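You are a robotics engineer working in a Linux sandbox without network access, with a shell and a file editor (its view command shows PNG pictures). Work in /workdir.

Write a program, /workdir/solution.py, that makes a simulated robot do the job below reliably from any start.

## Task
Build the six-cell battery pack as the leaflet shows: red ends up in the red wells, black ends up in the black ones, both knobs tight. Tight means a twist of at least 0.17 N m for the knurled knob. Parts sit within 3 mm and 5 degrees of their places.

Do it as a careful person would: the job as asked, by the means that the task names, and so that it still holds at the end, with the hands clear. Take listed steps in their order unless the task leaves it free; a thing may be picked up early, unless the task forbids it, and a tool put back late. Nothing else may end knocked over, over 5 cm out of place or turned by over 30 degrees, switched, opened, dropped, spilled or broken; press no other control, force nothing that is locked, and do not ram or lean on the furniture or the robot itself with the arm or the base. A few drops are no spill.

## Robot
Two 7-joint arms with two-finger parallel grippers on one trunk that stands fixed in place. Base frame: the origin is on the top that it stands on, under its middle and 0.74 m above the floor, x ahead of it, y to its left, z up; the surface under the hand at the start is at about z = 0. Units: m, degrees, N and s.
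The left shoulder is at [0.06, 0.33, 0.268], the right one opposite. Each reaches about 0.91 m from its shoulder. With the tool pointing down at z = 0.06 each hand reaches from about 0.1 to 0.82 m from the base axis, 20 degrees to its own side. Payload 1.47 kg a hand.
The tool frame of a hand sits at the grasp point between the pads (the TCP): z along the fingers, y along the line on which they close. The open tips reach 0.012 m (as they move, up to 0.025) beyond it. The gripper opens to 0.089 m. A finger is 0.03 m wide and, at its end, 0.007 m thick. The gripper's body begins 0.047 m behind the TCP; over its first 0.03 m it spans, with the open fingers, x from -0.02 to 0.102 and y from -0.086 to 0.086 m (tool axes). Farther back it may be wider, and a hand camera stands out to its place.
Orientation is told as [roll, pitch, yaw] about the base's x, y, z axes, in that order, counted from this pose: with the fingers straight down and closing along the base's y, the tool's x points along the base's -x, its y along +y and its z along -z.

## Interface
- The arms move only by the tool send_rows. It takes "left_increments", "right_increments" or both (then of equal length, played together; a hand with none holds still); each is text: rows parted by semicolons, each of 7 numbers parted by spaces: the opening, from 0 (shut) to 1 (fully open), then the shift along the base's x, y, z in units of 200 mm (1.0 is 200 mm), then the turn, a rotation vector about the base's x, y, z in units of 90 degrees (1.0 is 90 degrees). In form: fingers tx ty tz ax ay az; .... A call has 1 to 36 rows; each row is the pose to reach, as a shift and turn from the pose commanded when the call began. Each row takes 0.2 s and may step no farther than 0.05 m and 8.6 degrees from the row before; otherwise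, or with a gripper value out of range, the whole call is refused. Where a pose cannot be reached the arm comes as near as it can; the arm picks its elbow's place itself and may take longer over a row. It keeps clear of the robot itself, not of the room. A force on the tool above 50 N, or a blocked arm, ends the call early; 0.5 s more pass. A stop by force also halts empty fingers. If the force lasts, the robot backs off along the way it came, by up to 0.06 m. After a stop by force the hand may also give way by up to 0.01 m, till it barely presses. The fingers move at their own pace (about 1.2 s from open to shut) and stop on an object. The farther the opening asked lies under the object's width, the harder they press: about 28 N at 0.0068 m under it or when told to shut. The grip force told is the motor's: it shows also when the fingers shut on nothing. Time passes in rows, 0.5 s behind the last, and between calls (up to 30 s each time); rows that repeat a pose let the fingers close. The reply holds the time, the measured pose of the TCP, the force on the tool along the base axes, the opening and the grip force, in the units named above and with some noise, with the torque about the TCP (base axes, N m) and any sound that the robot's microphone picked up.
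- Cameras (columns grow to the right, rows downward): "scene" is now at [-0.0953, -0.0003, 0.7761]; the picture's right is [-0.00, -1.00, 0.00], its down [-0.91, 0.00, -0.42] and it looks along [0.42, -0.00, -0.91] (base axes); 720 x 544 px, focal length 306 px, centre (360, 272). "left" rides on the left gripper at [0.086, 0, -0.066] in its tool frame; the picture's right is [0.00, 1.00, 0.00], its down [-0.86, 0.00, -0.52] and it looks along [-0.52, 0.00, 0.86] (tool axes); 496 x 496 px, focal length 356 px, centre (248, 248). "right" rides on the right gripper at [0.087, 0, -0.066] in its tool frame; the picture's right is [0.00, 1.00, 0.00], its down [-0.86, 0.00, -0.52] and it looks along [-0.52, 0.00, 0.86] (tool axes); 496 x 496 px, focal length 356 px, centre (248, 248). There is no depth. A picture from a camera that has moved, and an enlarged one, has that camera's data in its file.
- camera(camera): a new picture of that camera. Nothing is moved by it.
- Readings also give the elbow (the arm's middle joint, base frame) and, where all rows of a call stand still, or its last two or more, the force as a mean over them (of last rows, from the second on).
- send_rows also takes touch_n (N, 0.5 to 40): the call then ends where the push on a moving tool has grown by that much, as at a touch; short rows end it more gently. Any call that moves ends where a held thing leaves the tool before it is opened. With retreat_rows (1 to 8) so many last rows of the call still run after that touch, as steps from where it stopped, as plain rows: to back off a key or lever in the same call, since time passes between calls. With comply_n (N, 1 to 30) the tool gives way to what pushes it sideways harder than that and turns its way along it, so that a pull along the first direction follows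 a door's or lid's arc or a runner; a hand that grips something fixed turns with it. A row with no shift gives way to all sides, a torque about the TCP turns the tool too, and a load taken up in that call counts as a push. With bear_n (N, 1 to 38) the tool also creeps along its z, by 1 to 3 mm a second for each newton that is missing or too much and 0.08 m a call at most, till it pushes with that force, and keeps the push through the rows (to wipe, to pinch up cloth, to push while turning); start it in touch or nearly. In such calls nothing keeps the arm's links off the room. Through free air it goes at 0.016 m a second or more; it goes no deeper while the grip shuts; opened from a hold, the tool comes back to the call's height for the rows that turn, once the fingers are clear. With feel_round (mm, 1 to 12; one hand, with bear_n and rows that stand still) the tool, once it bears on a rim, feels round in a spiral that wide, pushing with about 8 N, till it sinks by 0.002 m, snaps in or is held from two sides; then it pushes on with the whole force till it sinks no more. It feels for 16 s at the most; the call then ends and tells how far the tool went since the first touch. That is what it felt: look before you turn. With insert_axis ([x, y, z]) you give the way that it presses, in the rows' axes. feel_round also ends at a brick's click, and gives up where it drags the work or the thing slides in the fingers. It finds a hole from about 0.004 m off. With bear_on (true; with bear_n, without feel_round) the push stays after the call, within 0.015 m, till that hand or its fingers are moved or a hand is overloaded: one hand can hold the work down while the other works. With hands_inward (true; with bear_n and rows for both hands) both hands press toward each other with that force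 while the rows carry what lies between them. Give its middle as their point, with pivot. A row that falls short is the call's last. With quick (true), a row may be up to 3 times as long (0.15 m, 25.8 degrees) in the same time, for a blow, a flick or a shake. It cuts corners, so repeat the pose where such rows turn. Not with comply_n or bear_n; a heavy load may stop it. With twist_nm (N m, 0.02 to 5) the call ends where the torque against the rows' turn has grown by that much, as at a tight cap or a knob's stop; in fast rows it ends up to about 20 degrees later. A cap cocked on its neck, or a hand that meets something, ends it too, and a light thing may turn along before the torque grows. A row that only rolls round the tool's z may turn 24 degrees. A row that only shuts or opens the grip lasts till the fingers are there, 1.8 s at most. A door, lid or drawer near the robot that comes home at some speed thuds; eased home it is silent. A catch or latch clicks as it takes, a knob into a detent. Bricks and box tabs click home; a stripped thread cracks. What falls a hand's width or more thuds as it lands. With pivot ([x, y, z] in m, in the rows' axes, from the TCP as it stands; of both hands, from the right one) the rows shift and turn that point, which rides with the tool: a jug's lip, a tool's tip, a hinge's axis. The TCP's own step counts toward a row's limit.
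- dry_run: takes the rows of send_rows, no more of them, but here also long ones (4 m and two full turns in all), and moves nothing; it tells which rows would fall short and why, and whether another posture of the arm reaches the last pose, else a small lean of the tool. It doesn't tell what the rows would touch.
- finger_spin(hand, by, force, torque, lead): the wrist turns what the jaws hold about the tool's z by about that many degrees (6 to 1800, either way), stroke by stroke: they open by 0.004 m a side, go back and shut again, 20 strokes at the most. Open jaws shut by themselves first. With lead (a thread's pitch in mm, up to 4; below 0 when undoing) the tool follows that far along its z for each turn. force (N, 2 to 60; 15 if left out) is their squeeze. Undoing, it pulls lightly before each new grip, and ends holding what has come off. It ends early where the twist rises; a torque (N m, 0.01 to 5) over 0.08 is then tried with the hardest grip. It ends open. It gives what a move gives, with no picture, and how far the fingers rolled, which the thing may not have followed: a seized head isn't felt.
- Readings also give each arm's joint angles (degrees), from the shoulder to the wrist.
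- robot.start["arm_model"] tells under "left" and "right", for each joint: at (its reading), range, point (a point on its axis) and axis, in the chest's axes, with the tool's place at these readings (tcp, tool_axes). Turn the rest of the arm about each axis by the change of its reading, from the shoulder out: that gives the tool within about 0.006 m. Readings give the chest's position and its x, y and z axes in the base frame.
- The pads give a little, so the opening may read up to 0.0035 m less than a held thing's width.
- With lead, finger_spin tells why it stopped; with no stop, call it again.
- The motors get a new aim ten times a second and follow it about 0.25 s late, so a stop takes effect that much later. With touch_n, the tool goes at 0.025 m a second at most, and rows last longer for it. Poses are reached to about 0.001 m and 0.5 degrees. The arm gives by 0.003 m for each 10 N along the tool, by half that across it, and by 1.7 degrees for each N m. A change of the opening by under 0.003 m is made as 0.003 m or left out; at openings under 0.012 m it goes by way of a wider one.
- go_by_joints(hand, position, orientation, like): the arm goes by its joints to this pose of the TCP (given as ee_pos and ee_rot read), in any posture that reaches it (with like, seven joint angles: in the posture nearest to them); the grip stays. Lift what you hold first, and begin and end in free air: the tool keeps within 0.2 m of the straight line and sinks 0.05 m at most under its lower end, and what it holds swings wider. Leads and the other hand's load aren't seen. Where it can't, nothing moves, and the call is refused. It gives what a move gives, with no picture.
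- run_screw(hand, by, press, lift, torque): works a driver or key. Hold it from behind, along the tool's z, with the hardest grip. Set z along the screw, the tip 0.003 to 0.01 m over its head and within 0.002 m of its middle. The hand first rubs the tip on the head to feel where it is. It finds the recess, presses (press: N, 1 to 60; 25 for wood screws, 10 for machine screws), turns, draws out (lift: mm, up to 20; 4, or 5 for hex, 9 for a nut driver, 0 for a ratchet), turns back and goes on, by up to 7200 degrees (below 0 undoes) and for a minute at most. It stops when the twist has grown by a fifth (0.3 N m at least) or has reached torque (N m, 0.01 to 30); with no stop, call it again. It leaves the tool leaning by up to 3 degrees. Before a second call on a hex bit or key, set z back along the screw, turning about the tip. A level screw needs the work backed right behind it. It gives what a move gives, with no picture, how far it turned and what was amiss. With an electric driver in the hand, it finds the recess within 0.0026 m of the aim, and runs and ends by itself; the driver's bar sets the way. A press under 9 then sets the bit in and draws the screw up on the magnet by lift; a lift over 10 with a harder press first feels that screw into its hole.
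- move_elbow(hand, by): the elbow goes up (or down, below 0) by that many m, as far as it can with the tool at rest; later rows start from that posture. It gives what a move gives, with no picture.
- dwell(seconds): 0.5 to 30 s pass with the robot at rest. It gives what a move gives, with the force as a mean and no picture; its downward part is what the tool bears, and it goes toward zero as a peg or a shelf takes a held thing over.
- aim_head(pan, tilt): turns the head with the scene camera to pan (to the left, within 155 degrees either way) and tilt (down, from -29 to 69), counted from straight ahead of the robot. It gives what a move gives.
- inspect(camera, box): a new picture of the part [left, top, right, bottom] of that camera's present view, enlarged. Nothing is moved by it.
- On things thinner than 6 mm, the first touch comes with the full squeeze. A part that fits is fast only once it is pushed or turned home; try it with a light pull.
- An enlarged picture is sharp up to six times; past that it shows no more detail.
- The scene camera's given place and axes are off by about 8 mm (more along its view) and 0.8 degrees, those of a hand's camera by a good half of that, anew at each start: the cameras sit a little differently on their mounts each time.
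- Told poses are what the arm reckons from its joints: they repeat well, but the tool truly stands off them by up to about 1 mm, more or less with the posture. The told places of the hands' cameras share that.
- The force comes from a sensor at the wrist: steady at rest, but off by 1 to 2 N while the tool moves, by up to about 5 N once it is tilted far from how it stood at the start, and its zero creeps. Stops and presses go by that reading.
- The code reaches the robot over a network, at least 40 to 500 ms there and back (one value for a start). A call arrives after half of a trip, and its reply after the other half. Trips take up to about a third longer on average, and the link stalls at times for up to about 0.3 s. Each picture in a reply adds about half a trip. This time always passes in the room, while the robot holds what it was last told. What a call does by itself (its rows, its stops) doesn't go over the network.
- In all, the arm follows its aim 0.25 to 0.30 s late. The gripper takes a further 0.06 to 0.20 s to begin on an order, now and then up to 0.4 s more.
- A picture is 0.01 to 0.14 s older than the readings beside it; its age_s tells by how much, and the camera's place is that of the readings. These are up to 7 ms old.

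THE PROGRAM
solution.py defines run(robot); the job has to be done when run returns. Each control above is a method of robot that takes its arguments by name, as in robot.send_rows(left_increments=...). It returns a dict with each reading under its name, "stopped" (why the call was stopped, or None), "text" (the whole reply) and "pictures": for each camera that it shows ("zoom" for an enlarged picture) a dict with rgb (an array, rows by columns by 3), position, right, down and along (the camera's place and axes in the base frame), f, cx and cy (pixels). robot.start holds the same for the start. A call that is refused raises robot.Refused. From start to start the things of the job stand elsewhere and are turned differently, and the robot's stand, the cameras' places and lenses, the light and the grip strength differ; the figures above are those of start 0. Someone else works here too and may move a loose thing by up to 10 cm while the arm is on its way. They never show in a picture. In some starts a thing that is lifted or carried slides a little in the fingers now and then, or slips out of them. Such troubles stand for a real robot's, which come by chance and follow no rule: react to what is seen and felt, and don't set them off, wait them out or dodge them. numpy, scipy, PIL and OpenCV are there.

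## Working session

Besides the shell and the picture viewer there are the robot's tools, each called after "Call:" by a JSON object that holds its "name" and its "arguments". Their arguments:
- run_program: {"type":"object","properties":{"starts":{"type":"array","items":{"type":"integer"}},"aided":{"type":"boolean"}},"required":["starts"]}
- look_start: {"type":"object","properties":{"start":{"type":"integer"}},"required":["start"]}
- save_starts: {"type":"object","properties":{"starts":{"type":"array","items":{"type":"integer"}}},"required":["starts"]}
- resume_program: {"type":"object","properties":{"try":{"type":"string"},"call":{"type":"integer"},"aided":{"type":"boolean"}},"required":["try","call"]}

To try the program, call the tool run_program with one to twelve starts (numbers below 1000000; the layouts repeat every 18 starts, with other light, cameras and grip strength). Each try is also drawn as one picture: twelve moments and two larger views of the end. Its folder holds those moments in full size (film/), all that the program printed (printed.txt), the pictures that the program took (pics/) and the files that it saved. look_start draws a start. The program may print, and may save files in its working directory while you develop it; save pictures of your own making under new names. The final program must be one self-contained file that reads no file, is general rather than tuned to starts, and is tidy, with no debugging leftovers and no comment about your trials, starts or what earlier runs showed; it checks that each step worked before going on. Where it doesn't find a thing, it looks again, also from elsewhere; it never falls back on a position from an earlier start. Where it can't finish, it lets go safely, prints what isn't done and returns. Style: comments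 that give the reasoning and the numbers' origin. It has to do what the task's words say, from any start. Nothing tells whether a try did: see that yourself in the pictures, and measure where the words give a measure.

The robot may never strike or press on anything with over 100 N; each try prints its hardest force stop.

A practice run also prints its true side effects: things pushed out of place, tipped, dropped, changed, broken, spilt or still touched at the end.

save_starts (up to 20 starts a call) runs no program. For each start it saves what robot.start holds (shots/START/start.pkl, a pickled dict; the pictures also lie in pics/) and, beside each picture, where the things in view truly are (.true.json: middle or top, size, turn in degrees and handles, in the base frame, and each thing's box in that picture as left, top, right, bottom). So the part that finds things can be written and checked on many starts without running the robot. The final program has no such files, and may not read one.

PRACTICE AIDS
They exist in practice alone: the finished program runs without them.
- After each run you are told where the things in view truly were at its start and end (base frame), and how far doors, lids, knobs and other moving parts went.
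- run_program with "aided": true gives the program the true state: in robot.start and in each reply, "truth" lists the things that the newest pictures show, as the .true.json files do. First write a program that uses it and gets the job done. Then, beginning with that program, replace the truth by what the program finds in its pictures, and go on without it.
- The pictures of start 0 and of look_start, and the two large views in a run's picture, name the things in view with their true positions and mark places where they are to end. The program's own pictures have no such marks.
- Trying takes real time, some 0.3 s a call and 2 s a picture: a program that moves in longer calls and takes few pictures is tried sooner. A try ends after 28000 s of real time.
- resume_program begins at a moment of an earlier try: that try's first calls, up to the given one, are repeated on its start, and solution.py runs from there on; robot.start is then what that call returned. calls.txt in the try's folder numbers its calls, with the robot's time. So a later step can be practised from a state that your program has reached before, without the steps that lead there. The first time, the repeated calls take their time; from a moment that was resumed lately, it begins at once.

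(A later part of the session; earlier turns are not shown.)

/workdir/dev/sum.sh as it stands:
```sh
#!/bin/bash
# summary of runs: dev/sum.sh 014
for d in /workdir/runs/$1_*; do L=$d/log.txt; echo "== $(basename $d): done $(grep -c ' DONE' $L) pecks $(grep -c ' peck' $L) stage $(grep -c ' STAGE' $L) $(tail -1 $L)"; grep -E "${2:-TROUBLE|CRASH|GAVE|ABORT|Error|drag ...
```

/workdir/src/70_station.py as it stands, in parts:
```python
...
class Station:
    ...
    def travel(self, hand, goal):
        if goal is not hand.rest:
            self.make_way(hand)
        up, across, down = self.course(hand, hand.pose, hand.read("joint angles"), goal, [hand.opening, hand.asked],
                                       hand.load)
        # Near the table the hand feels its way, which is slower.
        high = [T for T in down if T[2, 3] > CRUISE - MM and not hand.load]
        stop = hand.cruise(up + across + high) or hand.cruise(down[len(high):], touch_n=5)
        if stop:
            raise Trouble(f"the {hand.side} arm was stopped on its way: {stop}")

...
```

Call:
{"name": "run_program", "arguments": {"starts": [45,81,65,64,68,69,70,71,72,73,74,76], "aided": true}}

```text
start 45: the program ran to its end; ended at 1837 s after 834 calls; force stops 0; side effects: none; picture: runs/023_start45/film.png
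truly, at the start (base frame, m): round cell middle [0.448, 0.292, 0.047], turned 144.0 degrees; round cell middle [0.255, 0.096, 0.047], turned 55.0 degrees; round cell middle [0.335, 0.165, 0.047], turned 10.0 degrees; round cell middle [0.405, 0.26, 0.047], turned 60.0 degrees; round cell middle [0.405, 0.2, 0.047], turned 110.0 degrees; round cell middle [0.446, 0.02, 0.047], turned 40.0 degrees; cell grid middle [0.405, -0.13, 0.019], turned -90.0 degrees; contact bridge middle [0.278, -0.296, 0.016], turned -5.0 degrees; contact bridge middle [0.328, -0.237, 0.018], turned -31.0 degrees; contact bridge middle [0.451, -0.304, 0.011], turned 75.0 degrees; pack cover middle [0.3, -0.13, 0.025], turned -90.0 degrees; knurled knob middle [0.347, 0.125, 0.019], turned 162.0 degrees; knurled knob middle [0.222, -0.043, 0.013], turned -159.0 degrees; pack leaflet middle [0.598, 0.012, 0.133], turned -91.0 degrees; cell carrier middle [0.32, 0.027, 0.063], turned -90.0 degrees; pack kit board middle [0.35, 0.02, 0.017], turned -90.0 degrees
truly, at the end (base frame, m): round cell middle [0.333, 0.02, 0.051], turned 142.0 degrees; round cell middle [0.308, 0.045, 0.051], turned -80.0 degrees; round cell middle [0.308, 0.02, 0.051], turned -109.0 degrees; round cell middle [0.332, -0.005, 0.051], turned -80.0 degrees; round cell middle [0.333, 0.045, 0.051], turned 16.0 degrees; round cell middle [0.307, -0.005, 0.051], turned 21.0 degrees; cell grid middle [0.32, 0.02, 0.083], turned -91.0 degrees; pack cover middle [0.319, 0.02, 0.104], turned -91.0 degrees; knurled knob middle [0.321, 0.068, 0.115], turned 42.0 degrees; knurled knob middle [0.32, -0.028, 0.116], turned 45.0 degrees; motor jig middle [0.33, -0.75, 0.043], turned -90.0 degrees; ball bearing middle [0.295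, -0.61, 0.023], turned -90.0 degrees; brass spacer middle [0.39, -0.61, 0.024], turned -90.0 degrees; blue plug middle [0.412, 0.698, 0.008], turned 180.0 degrees; stator parts board middle [0.35, -0.56, 0.017], turned -90.0 degrees; ball bearing middle [0.295, -0.505, 0.023], turned -90.0 degrees

start 81: the program ran to its end; ended at 1667 s after 683 calls; force stops 0; side effects: none; picture: runs/023_start81/film.png
truly, at the start (base frame, m): round cell middle [0.448, 0.292, 0.047], turned 144.0 degrees; round cell middle [0.255, 0.096, 0.047], turned 55.0 degrees; round cell middle [0.335, 0.165, 0.047], turned 10.0 degrees; round cell middle [0.405, 0.26, 0.047], turned 60.0 degrees; round cell middle [0.405, 0.2, 0.047], turned 110.0 degrees; round cell middle [0.446, 0.02, 0.047], turned 40.0 degrees; cell grid middle [0.405, -0.13, 0.019], turned -90.0 degrees; contact bridge middle [0.278, -0.295, 0.016], turned -5.0 degrees; contact bridge middle [0.328, -0.237, 0.018], turned -31.0 degrees; contact bridge middle [0.451, -0.304, 0.011], turned 75.0 degrees; pack cover middle [0.3, -0.13, 0.025], turned -90.0 degrees; knurled knob middle [0.347, 0.125, 0.019], turned 162.0 degrees; knurled knob middle [0.222, -0.043, 0.013], turned -159.0 degrees; pack leaflet middle [0.598, 0.013, 0.133], turned -91.0 degrees; cell carrier middle [0.32, 0.027, 0.063], turned -90.0 degrees; pack kit board middle [0.35, 0.02, 0.017], turned -90.0 degrees
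truly, at the end (base frame, m): round cell middle [0.307, 0.045, 0.051], turned 84.0 degrees; round cell middle [0.307, -0.005, 0.051], turned 148.0 degrees; round cell middle [0.307, 0.02, 0.051], turned 62.0 degrees; round cell middle [0.332, 0.045, 0.051], turned 56.0 degrees; round cell middle [0.332, -0.005, 0.051], turned 110.0 degrees; round cell middle [0.332, 0.02, 0.051], turned 30.0 degrees; cell grid middle [0.32, 0.02, 0.083], turned -90.0 degrees; pack cover middle [0.32, 0.019, 0.104], turned -90.0 degrees; knurled knob middle [0.32, 0.068, 0.115], turned -53.0 degrees; knurled knob middle [0.319, -0.028, 0.115], turned -45.0 degrees; motor jig middle [0.33, -0.75, 0.043], turned -90.0 degrees; ball bearing middle [0.295, -0.61, 0.023], turned -90.0 degrees; brass spacer middle [0.39, -0.61, 0.024], turned -90.0 degrees; blue plug middle [0.412, 0.698, 0.008], turned -180.0 degrees; stator parts board middle [0.35, -0.56, 0.017], turned -90.0 degrees; ball bearing middle [0.295, -0.505, 0.023], turned -90.0 degrees

start 65: the program ran to its end; ended at 1958 s after 953 calls; force stops 0; side effects: none; picture: runs/023_start65/film.png
truly, at the start (base frame, m): round cell middle [0.206, 0.372, 0.011], turned 38.0 degrees; round cell middle [0.242, 0.032, 0.047], turned 111.0 degrees; round cell middle [0.335, 0.165, 0.047], turned 10.0 degrees; round cell middle [0.405, 0.26, 0.047], turned 60.0 degrees; round cell middle [0.405, 0.2, 0.047], turned 110.0 degrees; round cell middle [0.421, 0.036, 0.047], turned 79.0 degrees; cell grid middle [0.42, -0.157, 0.019], turned 93.0 degrees; contact bridge middle [0.225, -0.14, 0.016], turned -113.0 degrees; contact bridge middle [0.33, -0.229, 0.018], turned 16.0 degrees; contact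 bridge middle [0.378, -0.282, 0.018], turned 4.0 degrees; pack cover middle [0.3, -0.13, 0.025], turned -90.0 degrees; knurled knob middle [0.316, 0.116, 0.019], turned -103.0 degrees; knurled knob middle [0.222, 0.242, 0.013], turned 111.0 degrees; cell carrier middle [0.32, 0.027, 0.063], turned -90.0 degrees; pack kit board middle [0.35, 0.02, 0.017], turned -90.0 degrees; pack leaflet middle [0.608, 0.009, 0.133], turned -88.0 degrees
truly, at the end (base frame, m): round cell middle [0.307, -0.005, 0.051], turned -150.0 degrees; round cell middle [0.332, 0.045, 0.051], turned 53.0 degrees; round cell middle [0.308, 0.02, 0.051], turned 109.0 degrees; round cell middle [0.307, 0.045, 0.051], turned 5.0 degrees; cell grid middle [0.32, 0.02, 0.083], turned 90.0 degrees; pack cover middle [0.32, 0.02, 0.104], turned -90.0 degrees; knurled knob middle [0.32, -0.028, 0.115], turned -39.0 degrees; knurled knob middle [0.319, 0.068, 0.115], turned -50.0 degrees; motor jig middle [0.33, -0.75, 0.043], turned -90.0 degrees; ball bearing middle [0.295, -0.61, 0.023], turned -90.0 degrees; brass spacer middle [0.39, -0.61, 0.024], turned -90.0 degrees; blue plug middle [0.412, 0.698, 0.008], turned 180.0 degrees; green plug middle [0.252, 0.889, 0.006], turned 180.0 degrees; stator parts board middle [0.35, -0.56, 0.017], turned -90.0 degrees; ball bearing middle [0.295, -0.505, 0.023], turned -90.0 degrees; wound stator middle [0.381, -0.531, 0.025], turned -55.0 degrees

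start 64: the program ran to its end; ended at 1692 s after 746 calls; force stops 0; side effects: none; picture: runs/023_start64/film.png
truly, at the start (base frame, m): round cell middle [0.24, 0.316, 0.047], turned -133.0 degrees; round cell middle [0.269, 0.121, 0.047], turned 42.0 degrees; round cell middle [0.335, 0.165, 0.047], turned 10.0 degrees; round cell middle [0.405, 0.26, 0.047], turned 60.0 degrees; round cell middle [0.405, 0.2, 0.047], turned 110.0 degrees; round cell middle [0.38, 0.006, 0.047], turned -116.0 degrees; cell grid middle [0.405, -0.13, 0.019], turned -90.0 degrees; contact bridge middle [0.256, -0.017, 0.018], turned -47.0 degrees; contact bridge middle [0.212, -0.212, 0.011], turned 177.0 degrees; contact bridge middle [0.356, -0.253, 0.018], turned 81.0 degrees; pack cover middle [0.3, -0.13, 0.025], turned -90.0 degrees; knurled knob middle [0.222, 0.229, 0.014], turned -142.0 degrees; knurled knob middle [0.427, 0.313, 0.019], turned 76.0 degrees; cell carrier middle [0.32, 0.027, 0.063], turned -90.0 degrees; pack kit board middle [0.35, 0.02, 0.017], turned -90.0 degrees; pack leaflet middle [0.598, 0.029, 0.133], turned -89.0 degrees
truly, at the end (base frame, m): round cell middle [0.307, -0.005, 0.051], turned 132.0 degrees; round cell middle [0.333, 0.02, 0.051], turned -34.0 degrees; round cell middle [0.333, 0.045, 0.051], turned -142.0 degrees; round cell middle [0.308, 0.021, 0.051], turned -99.0 degrees; round cell middle [0.332, -0.005, 0.051], turned -26.0 degrees; round cell middle [0.307, 0.046, 0.051], turned 152.0 degrees; cell grid middle [0.32, 0.02, 0.083], turned -90.0 degrees; contact bridge middle [0.32, -0.005, 0.092], turned -90.0 degrees; pack cover middle [0.319, 0.02, 0.104], turned -90.0 degrees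; knurled knob middle [0.319, -0.028, 0.115], turned -63.0 degrees; knurled knob middle [0.32, 0.068, 0.115], turned 74.0 degrees; motor jig middle [0.33, -0.75, 0.043], turned -90.0 degrees; ball bearing middle [0.295, -0.61, 0.023], turned -90.0 degrees; brass spacer middle [0.39, -0.61, 0.024], turned -90.0 degrees; blue plug middle [0.412, 0.698, 0.008], turned -180.0 degrees; stator parts board middle [0.35, -0.56, 0.017], turned -90.0 degrees

start 68: the program ran to its end; ended at 1678 s after 682 calls; force stops 0; side effects: none; picture: runs/023_start68/film.png
truly, at the start (base frame, m): round cell middle [0.187, 0.258, 0.047], turned -69.0 degrees; round cell middle [0.207, 0.118, 0.047], turned -132.0 degrees; round cell middle [0.285, 0.165, 0.047], turned 10.0 degrees; round cell middle [0.355, 0.26, 0.047], turned 60.0 degrees; round cell middle [0.355, 0.2, 0.047], turned 110.0 degrees; round cell middle [0.388, 0.07, 0.047], turned 176.0 degrees; cell grid middle [0.355, -0.13, 0.019], turned -90.0 degrees; contact bridge middle [0.389, -0.235, 0.018], turned 146.0 degrees; contact bridge middle [0.307, -0.291, 0.016], turned 5.0 degrees; contact bridge middle [0.318, -0.229, 0.018], turned 83.0 degrees; pack cover middle [0.25, -0.13, 0.025], turned -90.0 degrees; knurled knob middle [0.194, -0.004, 0.019], turned 146.0 degrees; knurled knob middle [0.188, 0.051, 0.019], turned 32.0 degrees; pack leaflet middle [0.549, -0.035, 0.133], turned -94.0 degrees; pack kit board middle [0.3, 0.02, 0.017], turned -90.0 degrees; cell carrier middle [0.27, 0.027, 0.063], turned -90.0 degrees
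truly, at the end (base frame, m): round cell middle [0.258, -0.004, 0.051], turned -69.0 degrees; round cell middle [0.258, 0.021, 0.051], turned 90.0 degrees; round cell middle [0.283, -0.004, 0.051], turned 144.0 degrees; round cell middle [0.257, 0.046, 0.051], turned 132.0 degrees; cell grid middle [0.27, 0.021, 0.083], turned -90.0 degrees; pack cover middle [0.27, 0.02, 0.104], turned -90.0 degrees; knurled knob middle [0.27, -0.028, 0.115], turned -74.0 degrees; knurled knob middle [0.27, 0.068, 0.115], turned -108.0 degrees; motor jig middle [0.28, -0.75, 0.043], turned -90.0 degrees; ball bearing middle [0.245, -0.61, 0.023], turned -90.0 degrees; blue plug middle [0.362, 0.698, 0.008], turned -180.0 degrees; brass spacer middle [0.34, -0.61, 0.024], turned -90.0 degrees; axle collar middle [0.245, -0.895, 0.022], turned -90.0 degrees; stator parts board middle [0.3, -0.56, 0.017], turned -90.0 degrees; wound stator middle [0.331, -0.531, 0.025], turned -55.0 degrees; motor leaflet middle [0.569, -0.75, 0.133], turned -90.0 degrees

start 69: the program ran to its end; ended at 1637 s after 690 calls; force stops 0; side effects: none; picture: runs/023_start69/film.png
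truly, at the start (base frame, m): round cell middle [0.305, 0.24, 0.047], turned 89.0 degrees; round cell middle [0.302, 0.185, 0.047], turned -164.0 degrees; round cell middle [0.335, 0.115, 0.047], turned 10.0 degrees; round cell middle [0.405, 0.21, 0.047], turned 60.0 degrees; round cell middle [0.405, 0.15, 0.047], turned 110.0 degrees; round cell middle [0.431, -0.044, 0.047], turned 100.0 degrees; cell grid middle [0.405, -0.18, 0.019], turned -90.0 degrees; contact bridge middle [0.432, -0.348, 0.014], turned -124.0 degrees; contact bridge middle [0.285, -0.324, 0.018], turned 134.0 degrees; contact bridge middle [0.232, -0.141, 0.018], turned -27.0 degrees; pack cover middle [0.3, -0.18, 0.025], turned -90.0 degrees; knurled knob middle [0.393, 0.296, 0.012], turned -4.0 degrees; knurled knob middle [0.255, -0.058, 0.019], turned 132.0 degrees; cell carrier middle [0.32, -0.023, 0.063], turned -90.0 degrees; pack kit board middle [0.35, -0.03, 0.017], turned -90.0 degrees; pack leaflet middle [0.604, 0.038, 0.133], turned -88.0 degrees
truly, at the end (base frame, m): round cell middle [0.332, -0.03, 0.051], turned 132.0 degrees; round cell middle [0.307, -0.055, 0.051], turned -77.0 degrees; round cell middle [0.307, -0.03, 0.051], turned 22.0 degrees; round cell middle [0.332, -0.055, 0.051], turned 53.0 degrees; round cell middle [0.332, -0.005, 0.051], turned 108.0 degrees; round cell middle [0.307, -0.005, 0.051], turned 139.0 degrees; cell grid middle [0.32, -0.03, 0.083], turned -90.0 degrees; pack cover middle [0.319, -0.03, 0.104], turned -90.0 degrees; knurled knob middle [0.319, -0.078, 0.115], turned -144.0 degrees; knurled knob middle [0.319, 0.018, 0.115], turned 124.0 degrees; ball bearing middle [0.295, -0.66, 0.023], turned -90.0 degrees; motor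 jig middle [0.33, -0.8, 0.043], turned -90.0 degrees; yellow plug middle [0.332, 0.72, 0.006], turned -180.0 degrees; brass spacer middle [0.39, -0.66, 0.024], turned -90.0 degrees; stator parts board middle [0.35, -0.61, 0.017], turned -90.0 degrees; ball bearing middle [0.295, -0.555, 0.023], turned -90.0 degrees

start 70: the program ran to its end; ended at 1555 s after 686 calls; force stops 0; side effects: none; picture: runs/023_start70/film.png
truly, at the start (base frame, m): round cell middle [0.29, 0.263, 0.047], turned -150.0 degrees; round cell middle [0.333, 0.064, 0.047], turned -81.0 degrees; round cell middle [0.335, 0.115, 0.047], turned 10.0 degrees; round cell middle [0.405, 0.21, 0.047], turned 60.0 degrees; round cell middle [0.405, 0.15, 0.047], turned 110.0 degrees; round cell middle [0.39, 0.056, 0.047], turned 116.0 degrees; cell grid middle [0.405, -0.18, 0.019], turned -90.0 degrees; contact bridge middle [0.274, -0.319, 0.018], turned -120.0 degrees; contact bridge middle [0.376, -0.314, 0.018], turned 110.0 degrees; contact bridge middle [0.226, -0.228, 0.016], turned -125.0 degrees; pack cover middle [0.3, -0.18, 0.025], turned -90.0 degrees; knurled knob middle [0.222, 0.201, 0.013], turned 118.0 degrees; knurled knob middle [0.29, 0.108, 0.019], turned -136.0 degrees; cell carrier middle [0.32, -0.023, 0.063], turned -90.0 degrees; pack kit board middle [0.35, -0.03, 0.017], turned -90.0 degrees; pack leaflet middle [0.589, -0.16, 0.133], turned -91.0 degrees
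truly, at the end (base frame, m): round cell middle [0.332, -0.054, 0.051], turned -125.0 degrees; round cell middle [0.332, -0.004, 0.051], turned -83.0 degrees; round cell middle [0.307, -0.029, 0.051], turned 15.0 degrees; round cell middle [0.307, -0.004, 0.051], turned -5.0 degrees; cell grid middle [0.32, -0.029, 0.083], turned -90.0 degrees; pack cover middle [0.319, -0.03, 0.104], turned -90.0 degrees; knurled knob middle [0.32, -0.077, 0.115], turned 158.0 degrees; knurled knob middle [0.319, 0.019, 0.115], turned -148.0 degrees; ball bearing middle [0.295, -0.66, 0.023], turned -90.0 degrees; motor jig middle [0.33, -0.8, 0.043], turned -90.0 degrees; brass spacer middle [0.39, -0.66, 0.024], turned -90.0 degrees; stator parts board middle [0.35, -0.61, 0.017], turned -90.0 degrees; ball bearing middle [0.295, -0.555, 0.023], turned -90.0 degrees; blue plug middle [0.412, 0.648, 0.008], turned 180.0 degrees; wound stator middle [0.381, -0.581, 0.025], turned -55.0 degrees; red lead middle [0.292, 0.9, 0.003]

start 71: the program ran to its end; ended at 1493 s after 652 calls; force stops 0; side effects: none; picture: runs/023_start71/film.png
truly, at the start (base frame, m): round cell middle [0.301, 0.385, 0.047], turned -174.0 degrees; round cell middle [0.245, 0.224, 0.047], turned -19.0 degrees; round cell middle [0.335, 0.265, 0.047], turned 10.0 degrees; round cell middle [0.405, 0.36, 0.047], turned 60.0 degrees; round cell middle [0.405, 0.3, 0.047], turned 110.0 degrees; round cell middle [0.418, 0.084, 0.047], turned 88.0 degrees; cell grid middle [0.4, -0.068, 0.019], turned -166.0 degrees; contact bridge middle [0.24, 0.017, 0.018], turned -20.0 degrees; contact bridge middle [0.277, -0.141, 0.018], turned 129.0 degrees; contact bridge middle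 [0.433, -0.156, 0.018], turned 117.0 degrees; pack cover middle [0.3, -0.03, 0.025], turned -90.0 degrees; knurled knob middle [0.284, 0.276, 0.019], turned 69.0 degrees; knurled knob middle [0.407, 0.425, 0.019], turned -3.0 degrees; pack leaflet middle [0.588, 0.151, 0.133], turned -91.0 degrees; pack kit board middle [0.35, 0.12, 0.017], turned -90.0 degrees; cell carrier middle [0.32, 0.127, 0.063], turned -90.0 degrees
truly, at the end (base frame, m): round cell middle [0.333, 0.12, 0.051], turned 4.0 degrees; round cell middle [0.307, 0.095, 0.051], turned -78.0 degrees; round cell middle [0.333, 0.145, 0.051], turned -168.0 degrees; round cell middle [0.332, 0.095, 0.051], turned -126.0 degrees; round cell middle [0.308, 0.12, 0.051], turned -59.0 degrees; round cell middle [0.307, 0.145, 0.051], turned 156.0 degrees; cell grid middle [0.32, 0.12, 0.083], turned 89.0 degrees; contact bridge middle [0.32, 0.095, 0.092], turned 89.0 degrees; pack cover middle [0.32, 0.12, 0.104], turned -91.0 degrees; knurled knob middle [0.319, 0.072, 0.115], turned 134.0 degrees; knurled knob middle [0.32, 0.168, 0.115], turned -37.0 degrees; axle collar middle [0.295, -0.795, 0.022], turned -90.0 degrees; rotor bell middle [0.385, -0.8, 0.033], turned -90.0 degrees; motor jig middle [0.33, -0.65, 0.043], turned -90.0 degrees; rotor parts board middle [0.35, -0.84, 0.017], turned -90.0 degrees; ball bearing middle [0.295, -0.51, 0.023], turned -90.0 degrees

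start 72: the program ran to its end; ended at 1948 s after 1163 calls; force stops 0; side effects: none; picture: runs/023_start72/film.png
truly, at the start (base frame, m): round cell middle [0.143, 0.077, 0.01], turned -93.0 degrees; round cell middle [0.138, 0.167, 0.011], turned -92.0 degrees; round cell middle [0.285, 0.165, 0.047], turned 10.0 degrees; round cell middle [0.355, 0.26, 0.047], turned 60.0 degrees; round cell middle [0.355, 0.2, 0.047], turned 110.0 degrees; round cell middle [0.379, 0.112, 0.047], turned -93.0 degrees; cell grid middle [0.371, 0.0, 0.019], turned -86.0 degrees; contact bridge middle [0.267, -0.296, 0.016], turned 17.0 degrees; contact bridge middle [0.177, -0.078, 0.016], turned -52.0 degrees; contact bridge middle [0.385, -0.252, 0.018], turned -160.0 degrees; pack cover middle [0.25, -0.13, 0.025], turned -90.0 degrees; knurled knob middle [0.255, 0.29, 0.019], turned 110.0 degrees; knurled knob middle [0.397, 0.282, 0.019], turned -172.0 degrees; pack leaflet middle [0.552, 0.001, 0.133], turned -92.0 degrees; cell carrier middle [0.27, 0.027, 0.063], turned -90.0 degrees; pack kit board middle [0.3, 0.02, 0.017], turned -90.0 degrees
truly, at the end (base frame, m): round cell middle [0.261, -0.006, 0.056], turned -145.0 degrees; round cell middle [0.285, 0.02, 0.052], turned -78.0 degrees; round cell middle [0.285, 0.165, 0.047], turned 10.0 degrees; round cell middle [0.355, 0.26, 0.047], turned 60.0 degrees; round cell middle [0.355, 0.2, 0.047], turned 110.0 degrees; round cell middle [0.26, 0.044, 0.056], turned -122.0 degrees; cell grid middle [0.371, 0.0, 0.019], turned -86.0 degrees; contact bridge middle [0.267, -0.3, 0.015], turned 17.0 degrees; contact bridge middle [0.177, -0.078, 0.016], turned -53.0 degrees;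 contact bridge middle [0.385, -0.252, 0.018], turned -160.0 degrees; pack cover middle [0.25, -0.13, 0.025], turned -90.0 degrees; knurled knob middle [0.255, 0.29, 0.019], turned 110.0 degrees; knurled knob middle [0.397, 0.282, 0.019], turned -172.0 degrees; cell carrier middle [0.274, 0.026, 0.066], turned -89.0 degrees; pack kit board middle [0.3, 0.02, 0.017], turned -90.0 degrees; pack leaflet middle [0.552, 0.001, 0.133], turned -92.0 degrees

start 73: the program ran to its end; ended at 1896 s after 878 calls; force stops 0; side effects: none; picture: runs/023_start73/film.png
truly, at the start (base frame, m): round cell middle [0.264, 0.067, 0.047], turned 94.0 degrees; round cell middle [0.332, 0.264, 0.016], turned 10.0 degrees; round cell middle [0.335, 0.065, 0.047], turned 10.0 degrees; round cell middle [0.405, 0.16, 0.047], turned 60.0 degrees; round cell middle [0.405, 0.1, 0.047], turned 110.0 degrees; round cell middle [0.406, -0.03, 0.047], turned -166.0 degrees; cell grid middle [0.411, -0.155, 0.019], turned 105.0 degrees; contact bridge middle [0.257, -0.385, 0.018], turned -63.0 degrees; contact bridge middle [0.373, -0.35, 0.018], turned -12.0 degrees; contact bridge middle [0.219, -0.219, 0.013], turned 153.0 degrees; pack cover middle [0.3, -0.23, 0.025], turned -90.0 degrees; knurled knob middle [0.251, 0.194, 0.019], turned 38.0 degrees; knurled knob middle [0.239, -0.079, 0.019], turned 80.0 degrees; pack leaflet middle [0.599, -0.132, 0.133], turned -93.0 degrees; cell carrier middle [0.32, -0.073, 0.063], turned -90.0 degrees; pack kit board middle [0.35, -0.08, 0.017], turned -90.0 degrees
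truly, at the end (base frame, m): round cell middle [0.308, -0.055, 0.051], turned 156.0 degrees; round cell middle [0.307, -0.105, 0.051], turned -116.0 degrees; round cell middle [0.307, -0.08, 0.051], turned 54.0 degrees; round cell middle [0.333, -0.105, 0.051], turned 154.0 degrees; round cell middle [0.332, -0.08, 0.051], turned -80.0 degrees; cell grid middle [0.32, -0.08, 0.083], turned 89.0 degrees; pack cover middle [0.32, -0.08, 0.104], turned -90.0 degrees; knurled knob middle [0.32, -0.032, 0.115], turned 54.0 degrees; knurled knob middle [0.32, -0.128, 0.115], turned 99.0 degrees; ball bearing middle [0.295, -0.71, 0.023], turned -90.0 degrees; brass spacer middle [0.39, -0.71, 0.024], turned -90.0 degrees; ball bearing middle [0.295, -0.605, 0.023], turned -90.0 degrees; stator parts board middle [0.35, -0.66, 0.017], turned -90.0 degrees; wound stator middle [0.381, -0.631, 0.025], turned -55.0 degrees; motor jig middle [0.33, -0.85, 0.043], turned -90.0 degrees; blue lead middle [0.412, 0.84, 0.003]

start 74: the program ran to its end; ended at 1960 s after 865 calls; force stops 0; side effects: none; picture: runs/023_start74/film.png
truly, at the start (base frame, m): round cell middle [0.26, 0.267, 0.047], turned -60.0 degrees; round cell middle [0.14, 0.161, 0.01], turned -92.0 degrees; round cell middle [0.285, 0.115, 0.047], turned 10.0 degrees; round cell middle [0.355, 0.21, 0.047], turned 60.0 degrees; round cell middle [0.355, 0.15, 0.047], turned 110.0 degrees; round cell middle [0.394, 0.134, 0.047], turned 103.0 degrees; cell grid middle [0.355, -0.18, 0.019], turned -90.0 degrees; contact bridge middle [0.171, -0.124, 0.014], turned 136.0 degrees; contact bridge middle [0.308, -0.344, 0.016], turned 18.0 degrees; contact bridge middle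 [0.362, -0.277, 0.018], turned -121.0 degrees; pack cover middle [0.25, -0.18, 0.025], turned -90.0 degrees; knurled knob middle [0.211, 0.293, 0.012], turned -166.0 degrees; knurled knob middle [0.209, -0.007, 0.019], turned 110.0 degrees; pack leaflet middle [0.56, -0.096, 0.133], turned -88.0 degrees; cell carrier middle [0.27, -0.023, 0.063], turned -90.0 degrees; pack kit board middle [0.3, -0.03, 0.017], turned -90.0 degrees
truly, at the end (base frame, m): round cell middle [0.258, -0.055, 0.051], turned -142.0 degrees; round cell middle [0.257, -0.03, 0.051], turned -79.0 degrees; round cell middle [0.283, -0.055, 0.051], turned -46.0 degrees; round cell middle [0.283, -0.005, 0.051], turned 6.0 degrees; round cell middle [0.258, -0.005, 0.051], turned 30.0 degrees; cell grid middle [0.27, -0.03, 0.083], turned -90.0 degrees; pack cover middle [0.27, -0.029, 0.104], turned -90.0 degrees; knurled knob middle [0.127, 0.272, 0.007], turned 91.0 degrees; knurled knob middle [0.27, 0.018, 0.115], turned -118.0 degrees; ball bearing middle [0.245, -0.66, 0.023], turned -90.0 degrees; brass spacer middle [0.34, -0.66, 0.024], turned -90.0 degrees; motor jig middle [0.28, -0.8, 0.043], turned -90.0 degrees; stator parts board middle [0.3, -0.61, 0.017], turned -90.0 degrees; wound stator middle [0.331, -0.581, 0.025], turned -55.0 degrees; ball bearing middle [0.245, -0.555, 0.023], turned -90.0 degrees; axle collar middle [0.245, -0.945, 0.022], turned -90.0 degrees

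start 76: the program ran to its end; ended at 3963 s after 2216 calls; force stops 0; side effects: none; picture: runs/023_start76/film.png
truly, at the start (base frame, m): round cell middle [0.195, 0.33, 0.01], turned 90.0 degrees; round cell middle [0.302, 0.326, 0.047], turned 30.0 degrees; round cell middle [0.335, 0.165, 0.047], turned 10.0 degrees; round cell middle [0.405, 0.26, 0.047], turned 60.0 degrees; round cell middle [0.405, 0.2, 0.047], turned 110.0 degrees; round cell middle [0.427, 0.105, 0.047], turned 84.0 degrees; cell grid middle [0.405, -0.13, 0.019], turned -90.0 degrees; contact bridge middle [0.277, -0.227, 0.018], turned 6.0 degrees; contact bridge middle [0.236, -0.006, 0.018], turned -87.0 degrees; contact bridge middle [0.334, -0.302, 0.011], turned -100.0 degrees; pack cover middle [0.3, -0.13, 0.025], turned -90.0 degrees; knurled knob middle [0.266, 0.156, 0.019], turned -98.0 degrees; knurled knob middle [0.336, 0.125, 0.019], turned 80.0 degrees; cell carrier middle [0.32, 0.027, 0.063], turned -90.0 degrees; pack leaflet middle [0.611, -0.001, 0.133], turned -89.0 degrees; pack kit board middle [0.35, 0.02, 0.017], turned -90.0 degrees
truly, at the end (base frame, m): round cell middle [0.307, -0.005, 0.051], turned -133.0 degrees; round cell middle [0.332, 0.02, 0.051], turned 107.0 degrees; round cell middle [0.332, 0.046, 0.051], turned 62.0 degrees; round cell middle [0.415, 0.261, 0.052], turned 58.0 degrees; round cell middle [0.308, 0.02, 0.051], turned -176.0 degrees; round cell middle [0.307, 0.046, 0.051], turned 25.0 degrees; cell grid middle [0.405, -0.13, 0.019], turned -90.0 degrees; contact bridge middle [0.277, -0.227, 0.018], turned 6.0 degrees; contact bridge middle [0.236, -0.006, 0.018], turned -87.0 degrees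; contact bridge middle [0.334, -0.302, 0.011], turned -100.0 degrees; pack cover middle [0.3, -0.13, 0.025], turned -90.0 degrees; knurled knob middle [0.266, 0.156, 0.019], turned -98.0 degrees; knurled knob middle [0.336, 0.125, 0.019], turned 80.0 degrees; motor jig middle [0.33, -0.75, 0.043], turned -90.0 degrees; ball bearing middle [0.295, -0.61, 0.023], turned -90.0 degrees; brass spacer middle [0.39, -0.61, 0.024], turned -90.0 degrees
```

```bash
cd /workdir; dev/sum.sh 023 'TROUBLE|CRASH|GAVE|ABORT|Error|dragged|PRINT|rummage' 140 | sed 's/; the commanded.*//; s/was stopped on its way/stopped/'
```

```text
== 023_start45: done 13 pecks 11 stage 8 1837.2 END cpu 108 real 2269
 707.9 TROUBLE the right arm stopped: stopped in row 11 (right hand): the held thing left the tool
 722.6 rummage bridge [ 419.9 -173.   128.9] ('(372.0 -147.5 19.0|y127.7 t180.0)', '0.76')
 780.4 TROUBLE the right arm stopped: stopped in row 9 (right hand): the held thing left the tool
 792.6 rummage bridge [ 382.1 -173.2  123.5] ('(362.3 -167.5 19.0|y105.5 t180.0)', '0.84')
1076.2 TROUBLE the left arm stopped: stopped in row 5 (left hand): the held thing left the tool
1103.0 rummage cover [ 301.1 -130.3  150.7] ('(302.6 -130.7 24.7|y-89.8 t0.0)', '0.97')
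1837.2 PRINT The pack is built and both knobs are tight.
== 023_start64: done 13 pecks 11 stage 4 1691.6 END cpu 63 real 2100
 824.8 TROUBLE the left arm fell short of a pose
1691.6 PRINT The pack is built and both knobs are tight.
== 023_start65: done 13 pecks 11 stage 7 1958.1 END cpu 89 real 2299
 518.5 rummage cell [400.   20.2  38. ] None
 552.4 rummage cell [220.   20.1  38. ] None
 564.5 rummage cell [399.9 220.2  38. ] None
 579.7 rummage cell [219.9 220.1  38. ] None
 604.6 rummage cell [ 400.1 -179.8   38. ] None
 616.8 rummage cell [ 220.1 -179.9   38. ] None
 642.8 rummage cell [399.7 420.2  38. ] None
 652.6 rummage cell [219.7 420.1  38. ] ('(205.7 371.5 11.1|y-141.8 t90.2)', '0.92')
 822.5 TROUBLE the grid has moved
1401.4 TROUBLE the left arm was stopped: stopped in row 4 (left hand): the held thing left the tool
1438.8 rummage knob [400.7 -80.1  61.3] ('(398.1 -79.8 19.0|y4.4 t0.0)', '1.00')
1958.1 PRINT The pack is built and both knobs are tight.
== 023_start68: done 13 pecks 11 stage 3 1677.9 END cpu 59 real 2065
1677.9 PRINT The pack is built and both knobs are tight.
== 023_start69: done 13 pecks 11 stage 3 1636.9 END cpu 61 real 2000
1636.9 PRINT The pack is built and both knobs are tight.
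== 023_start70: done 13 pecks 11 stage 2 1555.2 END cpu 53 real 1929
1555.2 PRINT The pack is built and both knobs are tight.
== 023_start71: done 13 pecks 11 stage 2 1492.7 END cpu 55 real 1960
1492.7 PRINT The pack is built and both knobs are tight.
== 023_start72: done 2 pecks 63 stage 5 1947.8 END cpu 111 real 2584
 447.3 TROUBLE the fingers did not close on the cell
 782.8 TROUBLE the cell does not sit in the fingers as it should
 939.1 TROUBLE the cell does not go in
1077.0 TROUBLE the cell has moved
1122.4 TROUBLE the cell has moved
1258.7 TROUBLE the fingers did not close on the cell
1311.1 TROUBLE the fingers did not close on the cell
1356.2 TROUBLE the cell does not sit in the fingers as it should
1507.0 TROUBLE the cell has moved
1542.2 TROUBLE the cell has moved
1577.0 TROUBLE the cell has moved
1612.3 TROUBLE the cell has moved
1657.8 TROUBLE the cell does not sit in the fingers as it should
1795.0 TROUBLE the cell does not sit in the fingers as it should
1947.8 TROUBLE the cell has moved
1947.8 ABORT
== 023_start73: done 13 pecks 12 stage 4 1895.7 END cpu 73 real 2342
 148.5 TROUBLE the cell does not sit in the fingers as it should
 406.6 TROUBLE the cell does not sit in the fingers as it should
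 882.0 TROUBLE the left arm fell short of a pose
1103.5 rummage bridge [400.7 -79.8  38. ] None
1129.8 rummage bridge [220.7 -79.6  38. ] None
1172.3 rummage bridge [400.9 120.2  38. ] None
1193.0 rummage bridge [220.9 120.4  38. ] None
1212.9 rummage bridge [ 400.6 -279.8   38. ] ('(257.4 -385.0 18.1|y117.1 t0.0)', '0.83')
1895.7 PRINT The pack is built and both knobs are tight.
== 023_start74: done 12 pecks 13 stage 7 1959.4 END cpu 340 real 2525
1001.8 TROUBLE the right arm was stopped: stopped in row 3 (right hand): the held thing left the tool
1014.6 rummage cover [ 251.  -180.2   61.9] ('(250.7 -181.0 24.9|y-89.9 t0.0)', '0.96')
1461.5 TROUBLE the right arm fell short of a pose
1534.1 TROUBLE the left arm stopped: stopped in row 6 (left hand): the held thing left the tool
1544.5 rummage knob [213.6 302.7 174.9] ('(127.4 271.1 5.8|y79.5 t74.8)', '0.95')
1563.0 TROUBLE the knob cannot be taken where it lies
1599.5 TROUBLE the knob cannot be taken where it lies
1636.1 TROUBLE the knob cannot be taken where it lies
1671.1 TROUBLE the knob cannot be taken where it lies
1707.9 TROUBLE the knob cannot be taken where it lies
1744.4 TROUBLE the knob cannot be taken where it lies
1778.8 TROUBLE the knob cannot be taken where it lies
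1814.2 TROUBLE the knob cannot be taken where it lies
1851.2 TROUBLE the knob cannot be taken where it lies
1887.6 TROUBLE the knob cannot be taken where it lies
1923.3 TROUBLE the knob cannot be taken where it lies
1959.4 TROUBLE the knob cannot be taken where it lies
1959.4 ABORT
== 023_start76: done 5 pecks 5 stage 3 3957.8 END cpu 339 real 3969
 554.4 TROUBLE the left arm stopped: stopped in row 4 (left hand): the held thing left the tool
 565.3 rummage cell [404.6 258.8 201.5] None
 637.2 TROUBLE the cell is not where it was seen
 669.0 rummage cell [420.6 263.4  43.4] None
 682.8 rummage cell [404.6 258.8 201.5] None
 728.4 rummage cell [398.3  18.7  38. ] None
 758.9 rummage cell [218.3  19.6  38. ] None
 771.6 rummage cell [399.2 218.7  38. ] None
 784.4 rummage cell [219.2 219.6  38. ] None
 806.0 rummage cell [ 397.4 -181.3   38. ] None
 818.8 rummage cell [ 217.4 -180.4   38. ] None
 844.0 rummage cell [400.2 418.7  38. ] None
 854.4 rummage cell [220.2 419.6  38. ] None
 878.9 rummage cell [ 396.4 -381.3   38. ] None
 889.3 rummage cell [ 216.4 -380.4   38. ] None
 896.2 TROUBLE no cell was found
 927.3 rummage cell [420.6 263.4  43.4] None
 941.3 rummage cell [404.6 258.8 201.5] None
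 984.5 rummage cell [398.3  18.7  38. ] None
1014.7 rummage cell [218.3  19.6  38. ] None
1027.5 rummage cell [399.2 218.7  38. ] None
1040.2 rummage cell [219.2 219.6  38. ] None
1063.6 rummage cell [ 397.4 -181.3   38. ] None
1076.3 rummage cell [ 217.4 -180.4   38. ] None
1102.1 rummage cell [400.2 418.7  38. ] None
1112.3 rummage cell [220.2 419.6  38. ] None
1136.1 rummage cell [ 396.4 -381.3   38. ] None
1146.4 rummage cell [ 216.4 -380.4   38. ] None
1153.4 TROUBLE no cell was found
1181.9 rummage cell [420.6 263.4  43.4] None
1195.7 rummage cell [404.6 258.8 201.5] None
1239.0 rummage cell [398.3  18.7  38. ] None
1271.8 rummage cell [218.3  19.6  38. ] None
1284.3 rummage cell [399.2 218.7  38. ] None
1296.9 rummage cell [219.2 219.6  38. ] None
1321.6 rummage cell [ 397.4 -181.3   38. ] None
1334.3 rummage cell [ 217.4 -180.4   38. ] None
1356.3 rummage cell [400.2 418.7  38. ] None
1366.8 rummage cell [220.2 419.6  38. ] None
1386.0 rummage cell [ 396.4 -381.3   38. ] None
1397.9 rummage cell [ 216.4 -380.4   38. ] None
1403.0 TROUBLE no cell was found
1431.9 rummage cell [420.6 263.4  43.4] None
1445.8 rummage cell [404.6 258.8 201.5] None
1491.9 rummage cell [398.3  18.7  38. ] None
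1522.4 rummage cell [218.3  19.6  38. ] None
1535.1 rummage cell [399.2 218.7  38. ] None
1547.9 rummage cell [219.2 219.6  38. ] None
1569.6 rummage cell [ 397.4 -181.3   38. ] None
1581.1 rummage cell [ 217.4 -180.4   38. ] None
1605.3 rummage cell [400.2 418.7  38. ] None
1615.7 rummage cell [220.2 419.6  38. ] None
1640.3 rummage cell [ 396.4 -381.3   38. ] None
1651.5 rummage cell [ 216.4 -380.4   38. ] None
1658.5 TROUBLE no cell was found
1686.6 rummage cell [420.6 263.4  43.4] None
1700.3 rummage cell [404.6 258.8 201.5] None
1744.8 rummage cell [398.3  18.7  38. ] None
1775.4 rummage cell [218.3  19.6  38. ] None
1788.1 rummage cell [399.2 218.7  38. ] None
1800.8 rummage cell [219.2 219.6  38. ] None
1822.7 rummage cell [ 397.4 -181.3   38. ] None
1835.4 rummage cell [ 217.4 -180.4   38. ] None
1859.0 rummage cell [400.2 418.7  38. ] None
1869.3 rummage cell [220.2 419.6  38. ] None
1893.2 rummage cell [ 396.4 -381.3   38. ] None
1903.5 rummage cell [ 216.4 -380.4   38. ] None
1910.5 TROUBLE no cell was found
1938.8 rummage cell [420.6 263.4  43.4] None
1952.8 rummage cell [404.6 258.8 201.5] None
1996.5 rummage cell [398.3  18.7  38. ] None
2026.7 rummage cell [218.3  19.6  38. ] None
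2039.4 rummage cell [399.2 218.7  38. ] None
2051.9 rummage cell [219.2 219.6  38. ] None
2073.6 rummage cell [ 397.4 -181.3   38. ] None
2085.1 rummage cell [ 217.4 -180.4   38. ] None
2108.6 rummage cell [400.2 418.7  38. ] None
2118.9 rummage cell [220.2 419.6  38. ] None
2142.7 rummage cell [ 396.4 -381.3   38. ] None
2153.0 rummage cell [ 216.4 -380.4   38. ] None
2160.0 TROUBLE no cell was found
2188.8 rummage cell [420.6 263.4  43.4] None
2202.5 rummage cell [404.6 258.8 201.5] None
2244.9 rummage cell [398.3  18.7  38. ] None
2275.4 rummage cell [218.3  19.6  38. ] None
2288.2 rummage cell [399.2 218.7  38. ] None
2300.9 rummage cell [219.2 219.6  38. ] None
2322.4 rummage cell [ 397.4 -181.3   38. ] None
2333.9 rummage cell [ 217.4 -180.4   38. ] None
2357.2 rummage cell [400.2 418.7  38. ] None
2367.7 rummage cell [220.2 419.6  38. ] None
2393.2 rummage cell [ 396.4 -381.3   38. ] None
2403.5 rummage cell [ 216.4 -380.4   38. ] None
2410.4 TROUBLE no cell was found
2438.5 rummage cell [420.6 263.4  43.4] None
2452.3 rummage cell [404.6 258.8 201.5] None
2494.9 rummage cell [398.3  18.7  38. ] None
2525.4 rummage cell [218.3  19.6  38. ] None
2538.1 rummage cell [399.2 218.7  38. ] None
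2550.8 rummage cell [219.2 219.6  38. ] None
2573.4 rummage cell [ 397.4 -181.3   38. ] None
2586.9 rummage cell [ 217.4 -180.4   38. ] None
2610.4 rummage cell [400.2 418.7  38. ] None
2620.7 rummage cell [220.2 419.6  38. ] None
2644.7 rummage cell [ 396.4 -381.3   38. ] None
2655.1 rummage cell [ 216.4 -380.4   38. ] None
2662.1 TROUBLE no cell was found
2691.4 rummage cell [420.6 263.4  43.4] None
2705.2 rummage cell [404.6 258.8 201.5] None
2749.2 rummage cell [398.3  18.7  38. ] None
2779.6 rummage cell [218.3  19.6  38. ] None
2792.4 rummage cell [399.2 218.7  38. ] None
2804.9 rummage cell [219.2 219.6  38. ] None
2826.5 rummage cell [ 397.4 -181.3   38. ] None
2837.9 rummage cell [ 217.4 -180.4   38. ] None
2861.4 rummage cell [400.2 418.7  38. ] None
2871.7 rummage cell [220.2 419.6  38. ] None
2895.5 rummage cell [ 396.4 -381.3   38. ] None
2905.9 rummage cell [ 216.4 -380.4   38. ] None
2913.0 TROUBLE no cell was found
2942.8 rummage cell [420.6 263.4  43.4] None
2957.2 rummage cell [404.6 258.8 201.5] None
3002.6 rummage cell [398.3  18.7  38. ] None
3035.6 rummage cell [218.3  19.6  38. ] None
3048.4 rummage cell [399.2 218.7  38. ] None
3061.2 rummage cell [219.2 219.6  38. ] None
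3083.1 rummage cell [ 397.4 -181.3   38. ] None
3094.6 rummage cell [ 217.4 -180.4   38. ] None
3117.9 rummage cell [400.2 418.7  38. ] None
3128.2 rummage cell [220.2 419.6  38. ] None
3153.6 rummage cell [ 396.4 -381.3   38. ] None
3167.4 rummage cell [ 216.4 -380.4   38. ] None
3171.1 TROUBLE no cell was found
3199.2 rummage cell [420.6 263.4  43.4] None
3213.3 rummage cell [404.6 258.8 201.5] None
3257.1 rummage cell [398.3  18.7  38. ] None
3289.1 rummage cell [218.3  19.6  38. ] None
3302.6 rummage cell [399.2 218.7  38. ] None
3315.1 rummage cell [219.2 219.6  38. ] None
3344.4 rummage cell [ 397.4 -181.3   38. ] None
3355.8 rummage cell [ 217.4 -180.4   38. ] None
3379.3 rummage cell [400.2 418.7  38. ] None
3389.8 rummage cell [220.2 419.6  38. ] None
3413.8 rummage cell [ 396.4 -381.3   38. ] None
3424.1 rummage cell [ 216.4 -380.4   38. ] None
3431.2 TROUBLE no cell was found
3460.7 rummage cell [420.6 263.4  43.4] None
3474.4 rummage cell [404.6 258.8 201.5] None
3522.3 rummage cell [398.3  18.7  38. ] None
3554.2 rummage cell [218.3  19.6  38. ] None
3567.8 rummage cell [399.2 218.7  38. ] None
3580.1 rummage cell [219.2 219.6  38. ] None
3601.7 rummage cell [ 397.4 -181.3   38. ] None
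3613.2 rummage cell [ 217.4 -180.4   38. ] None
3636.7 rummage cell [400.2 418.7  38. ] None
3647.1 rummage cell [220.2 419.6  38. ] None
3670.8 rummage cell [ 396.4 -381.3   38. ] None
3681.0 rummage cell [ 216.4 -380.4   38. ] None
3688.0 TROUBLE no cell was found
3716.4 rummage cell [420.6 263.4  43.4] None
3729.8 rummage cell [404.6 258.8 201.5] None
3773.2 rummage cell [398.3  18.7  38. ] None
3822.1 rummage cell [218.3  19.6  38. ] None
3834.5 rummage cell [399.2 218.7  38. ] None
3846.8 rummage cell [219.2 219.6  38. ] None
3871.8 rummage cell [ 397.4 -181.3   38. ] None
3884.5 rummage cell [ 217.4 -180.4   38. ] None
3907.7 rummage cell [400.2 418.7  38. ] None
3918.0 rummage cell [220.2 419.6  38. ] None
3941.8 rummage cell [ 396.4 -381.3   38. ] None
3952.1 rummage cell [ 216.4 -380.4   38. ] None
3957.8 TROUBLE no cell was found
3957.8 ABORT
== 023_start81: done 13 pecks 11 stage 4 1667.0 END cpu 63 real 2027
1667.0 PRINT The pack is built and both knobs are tight.
```

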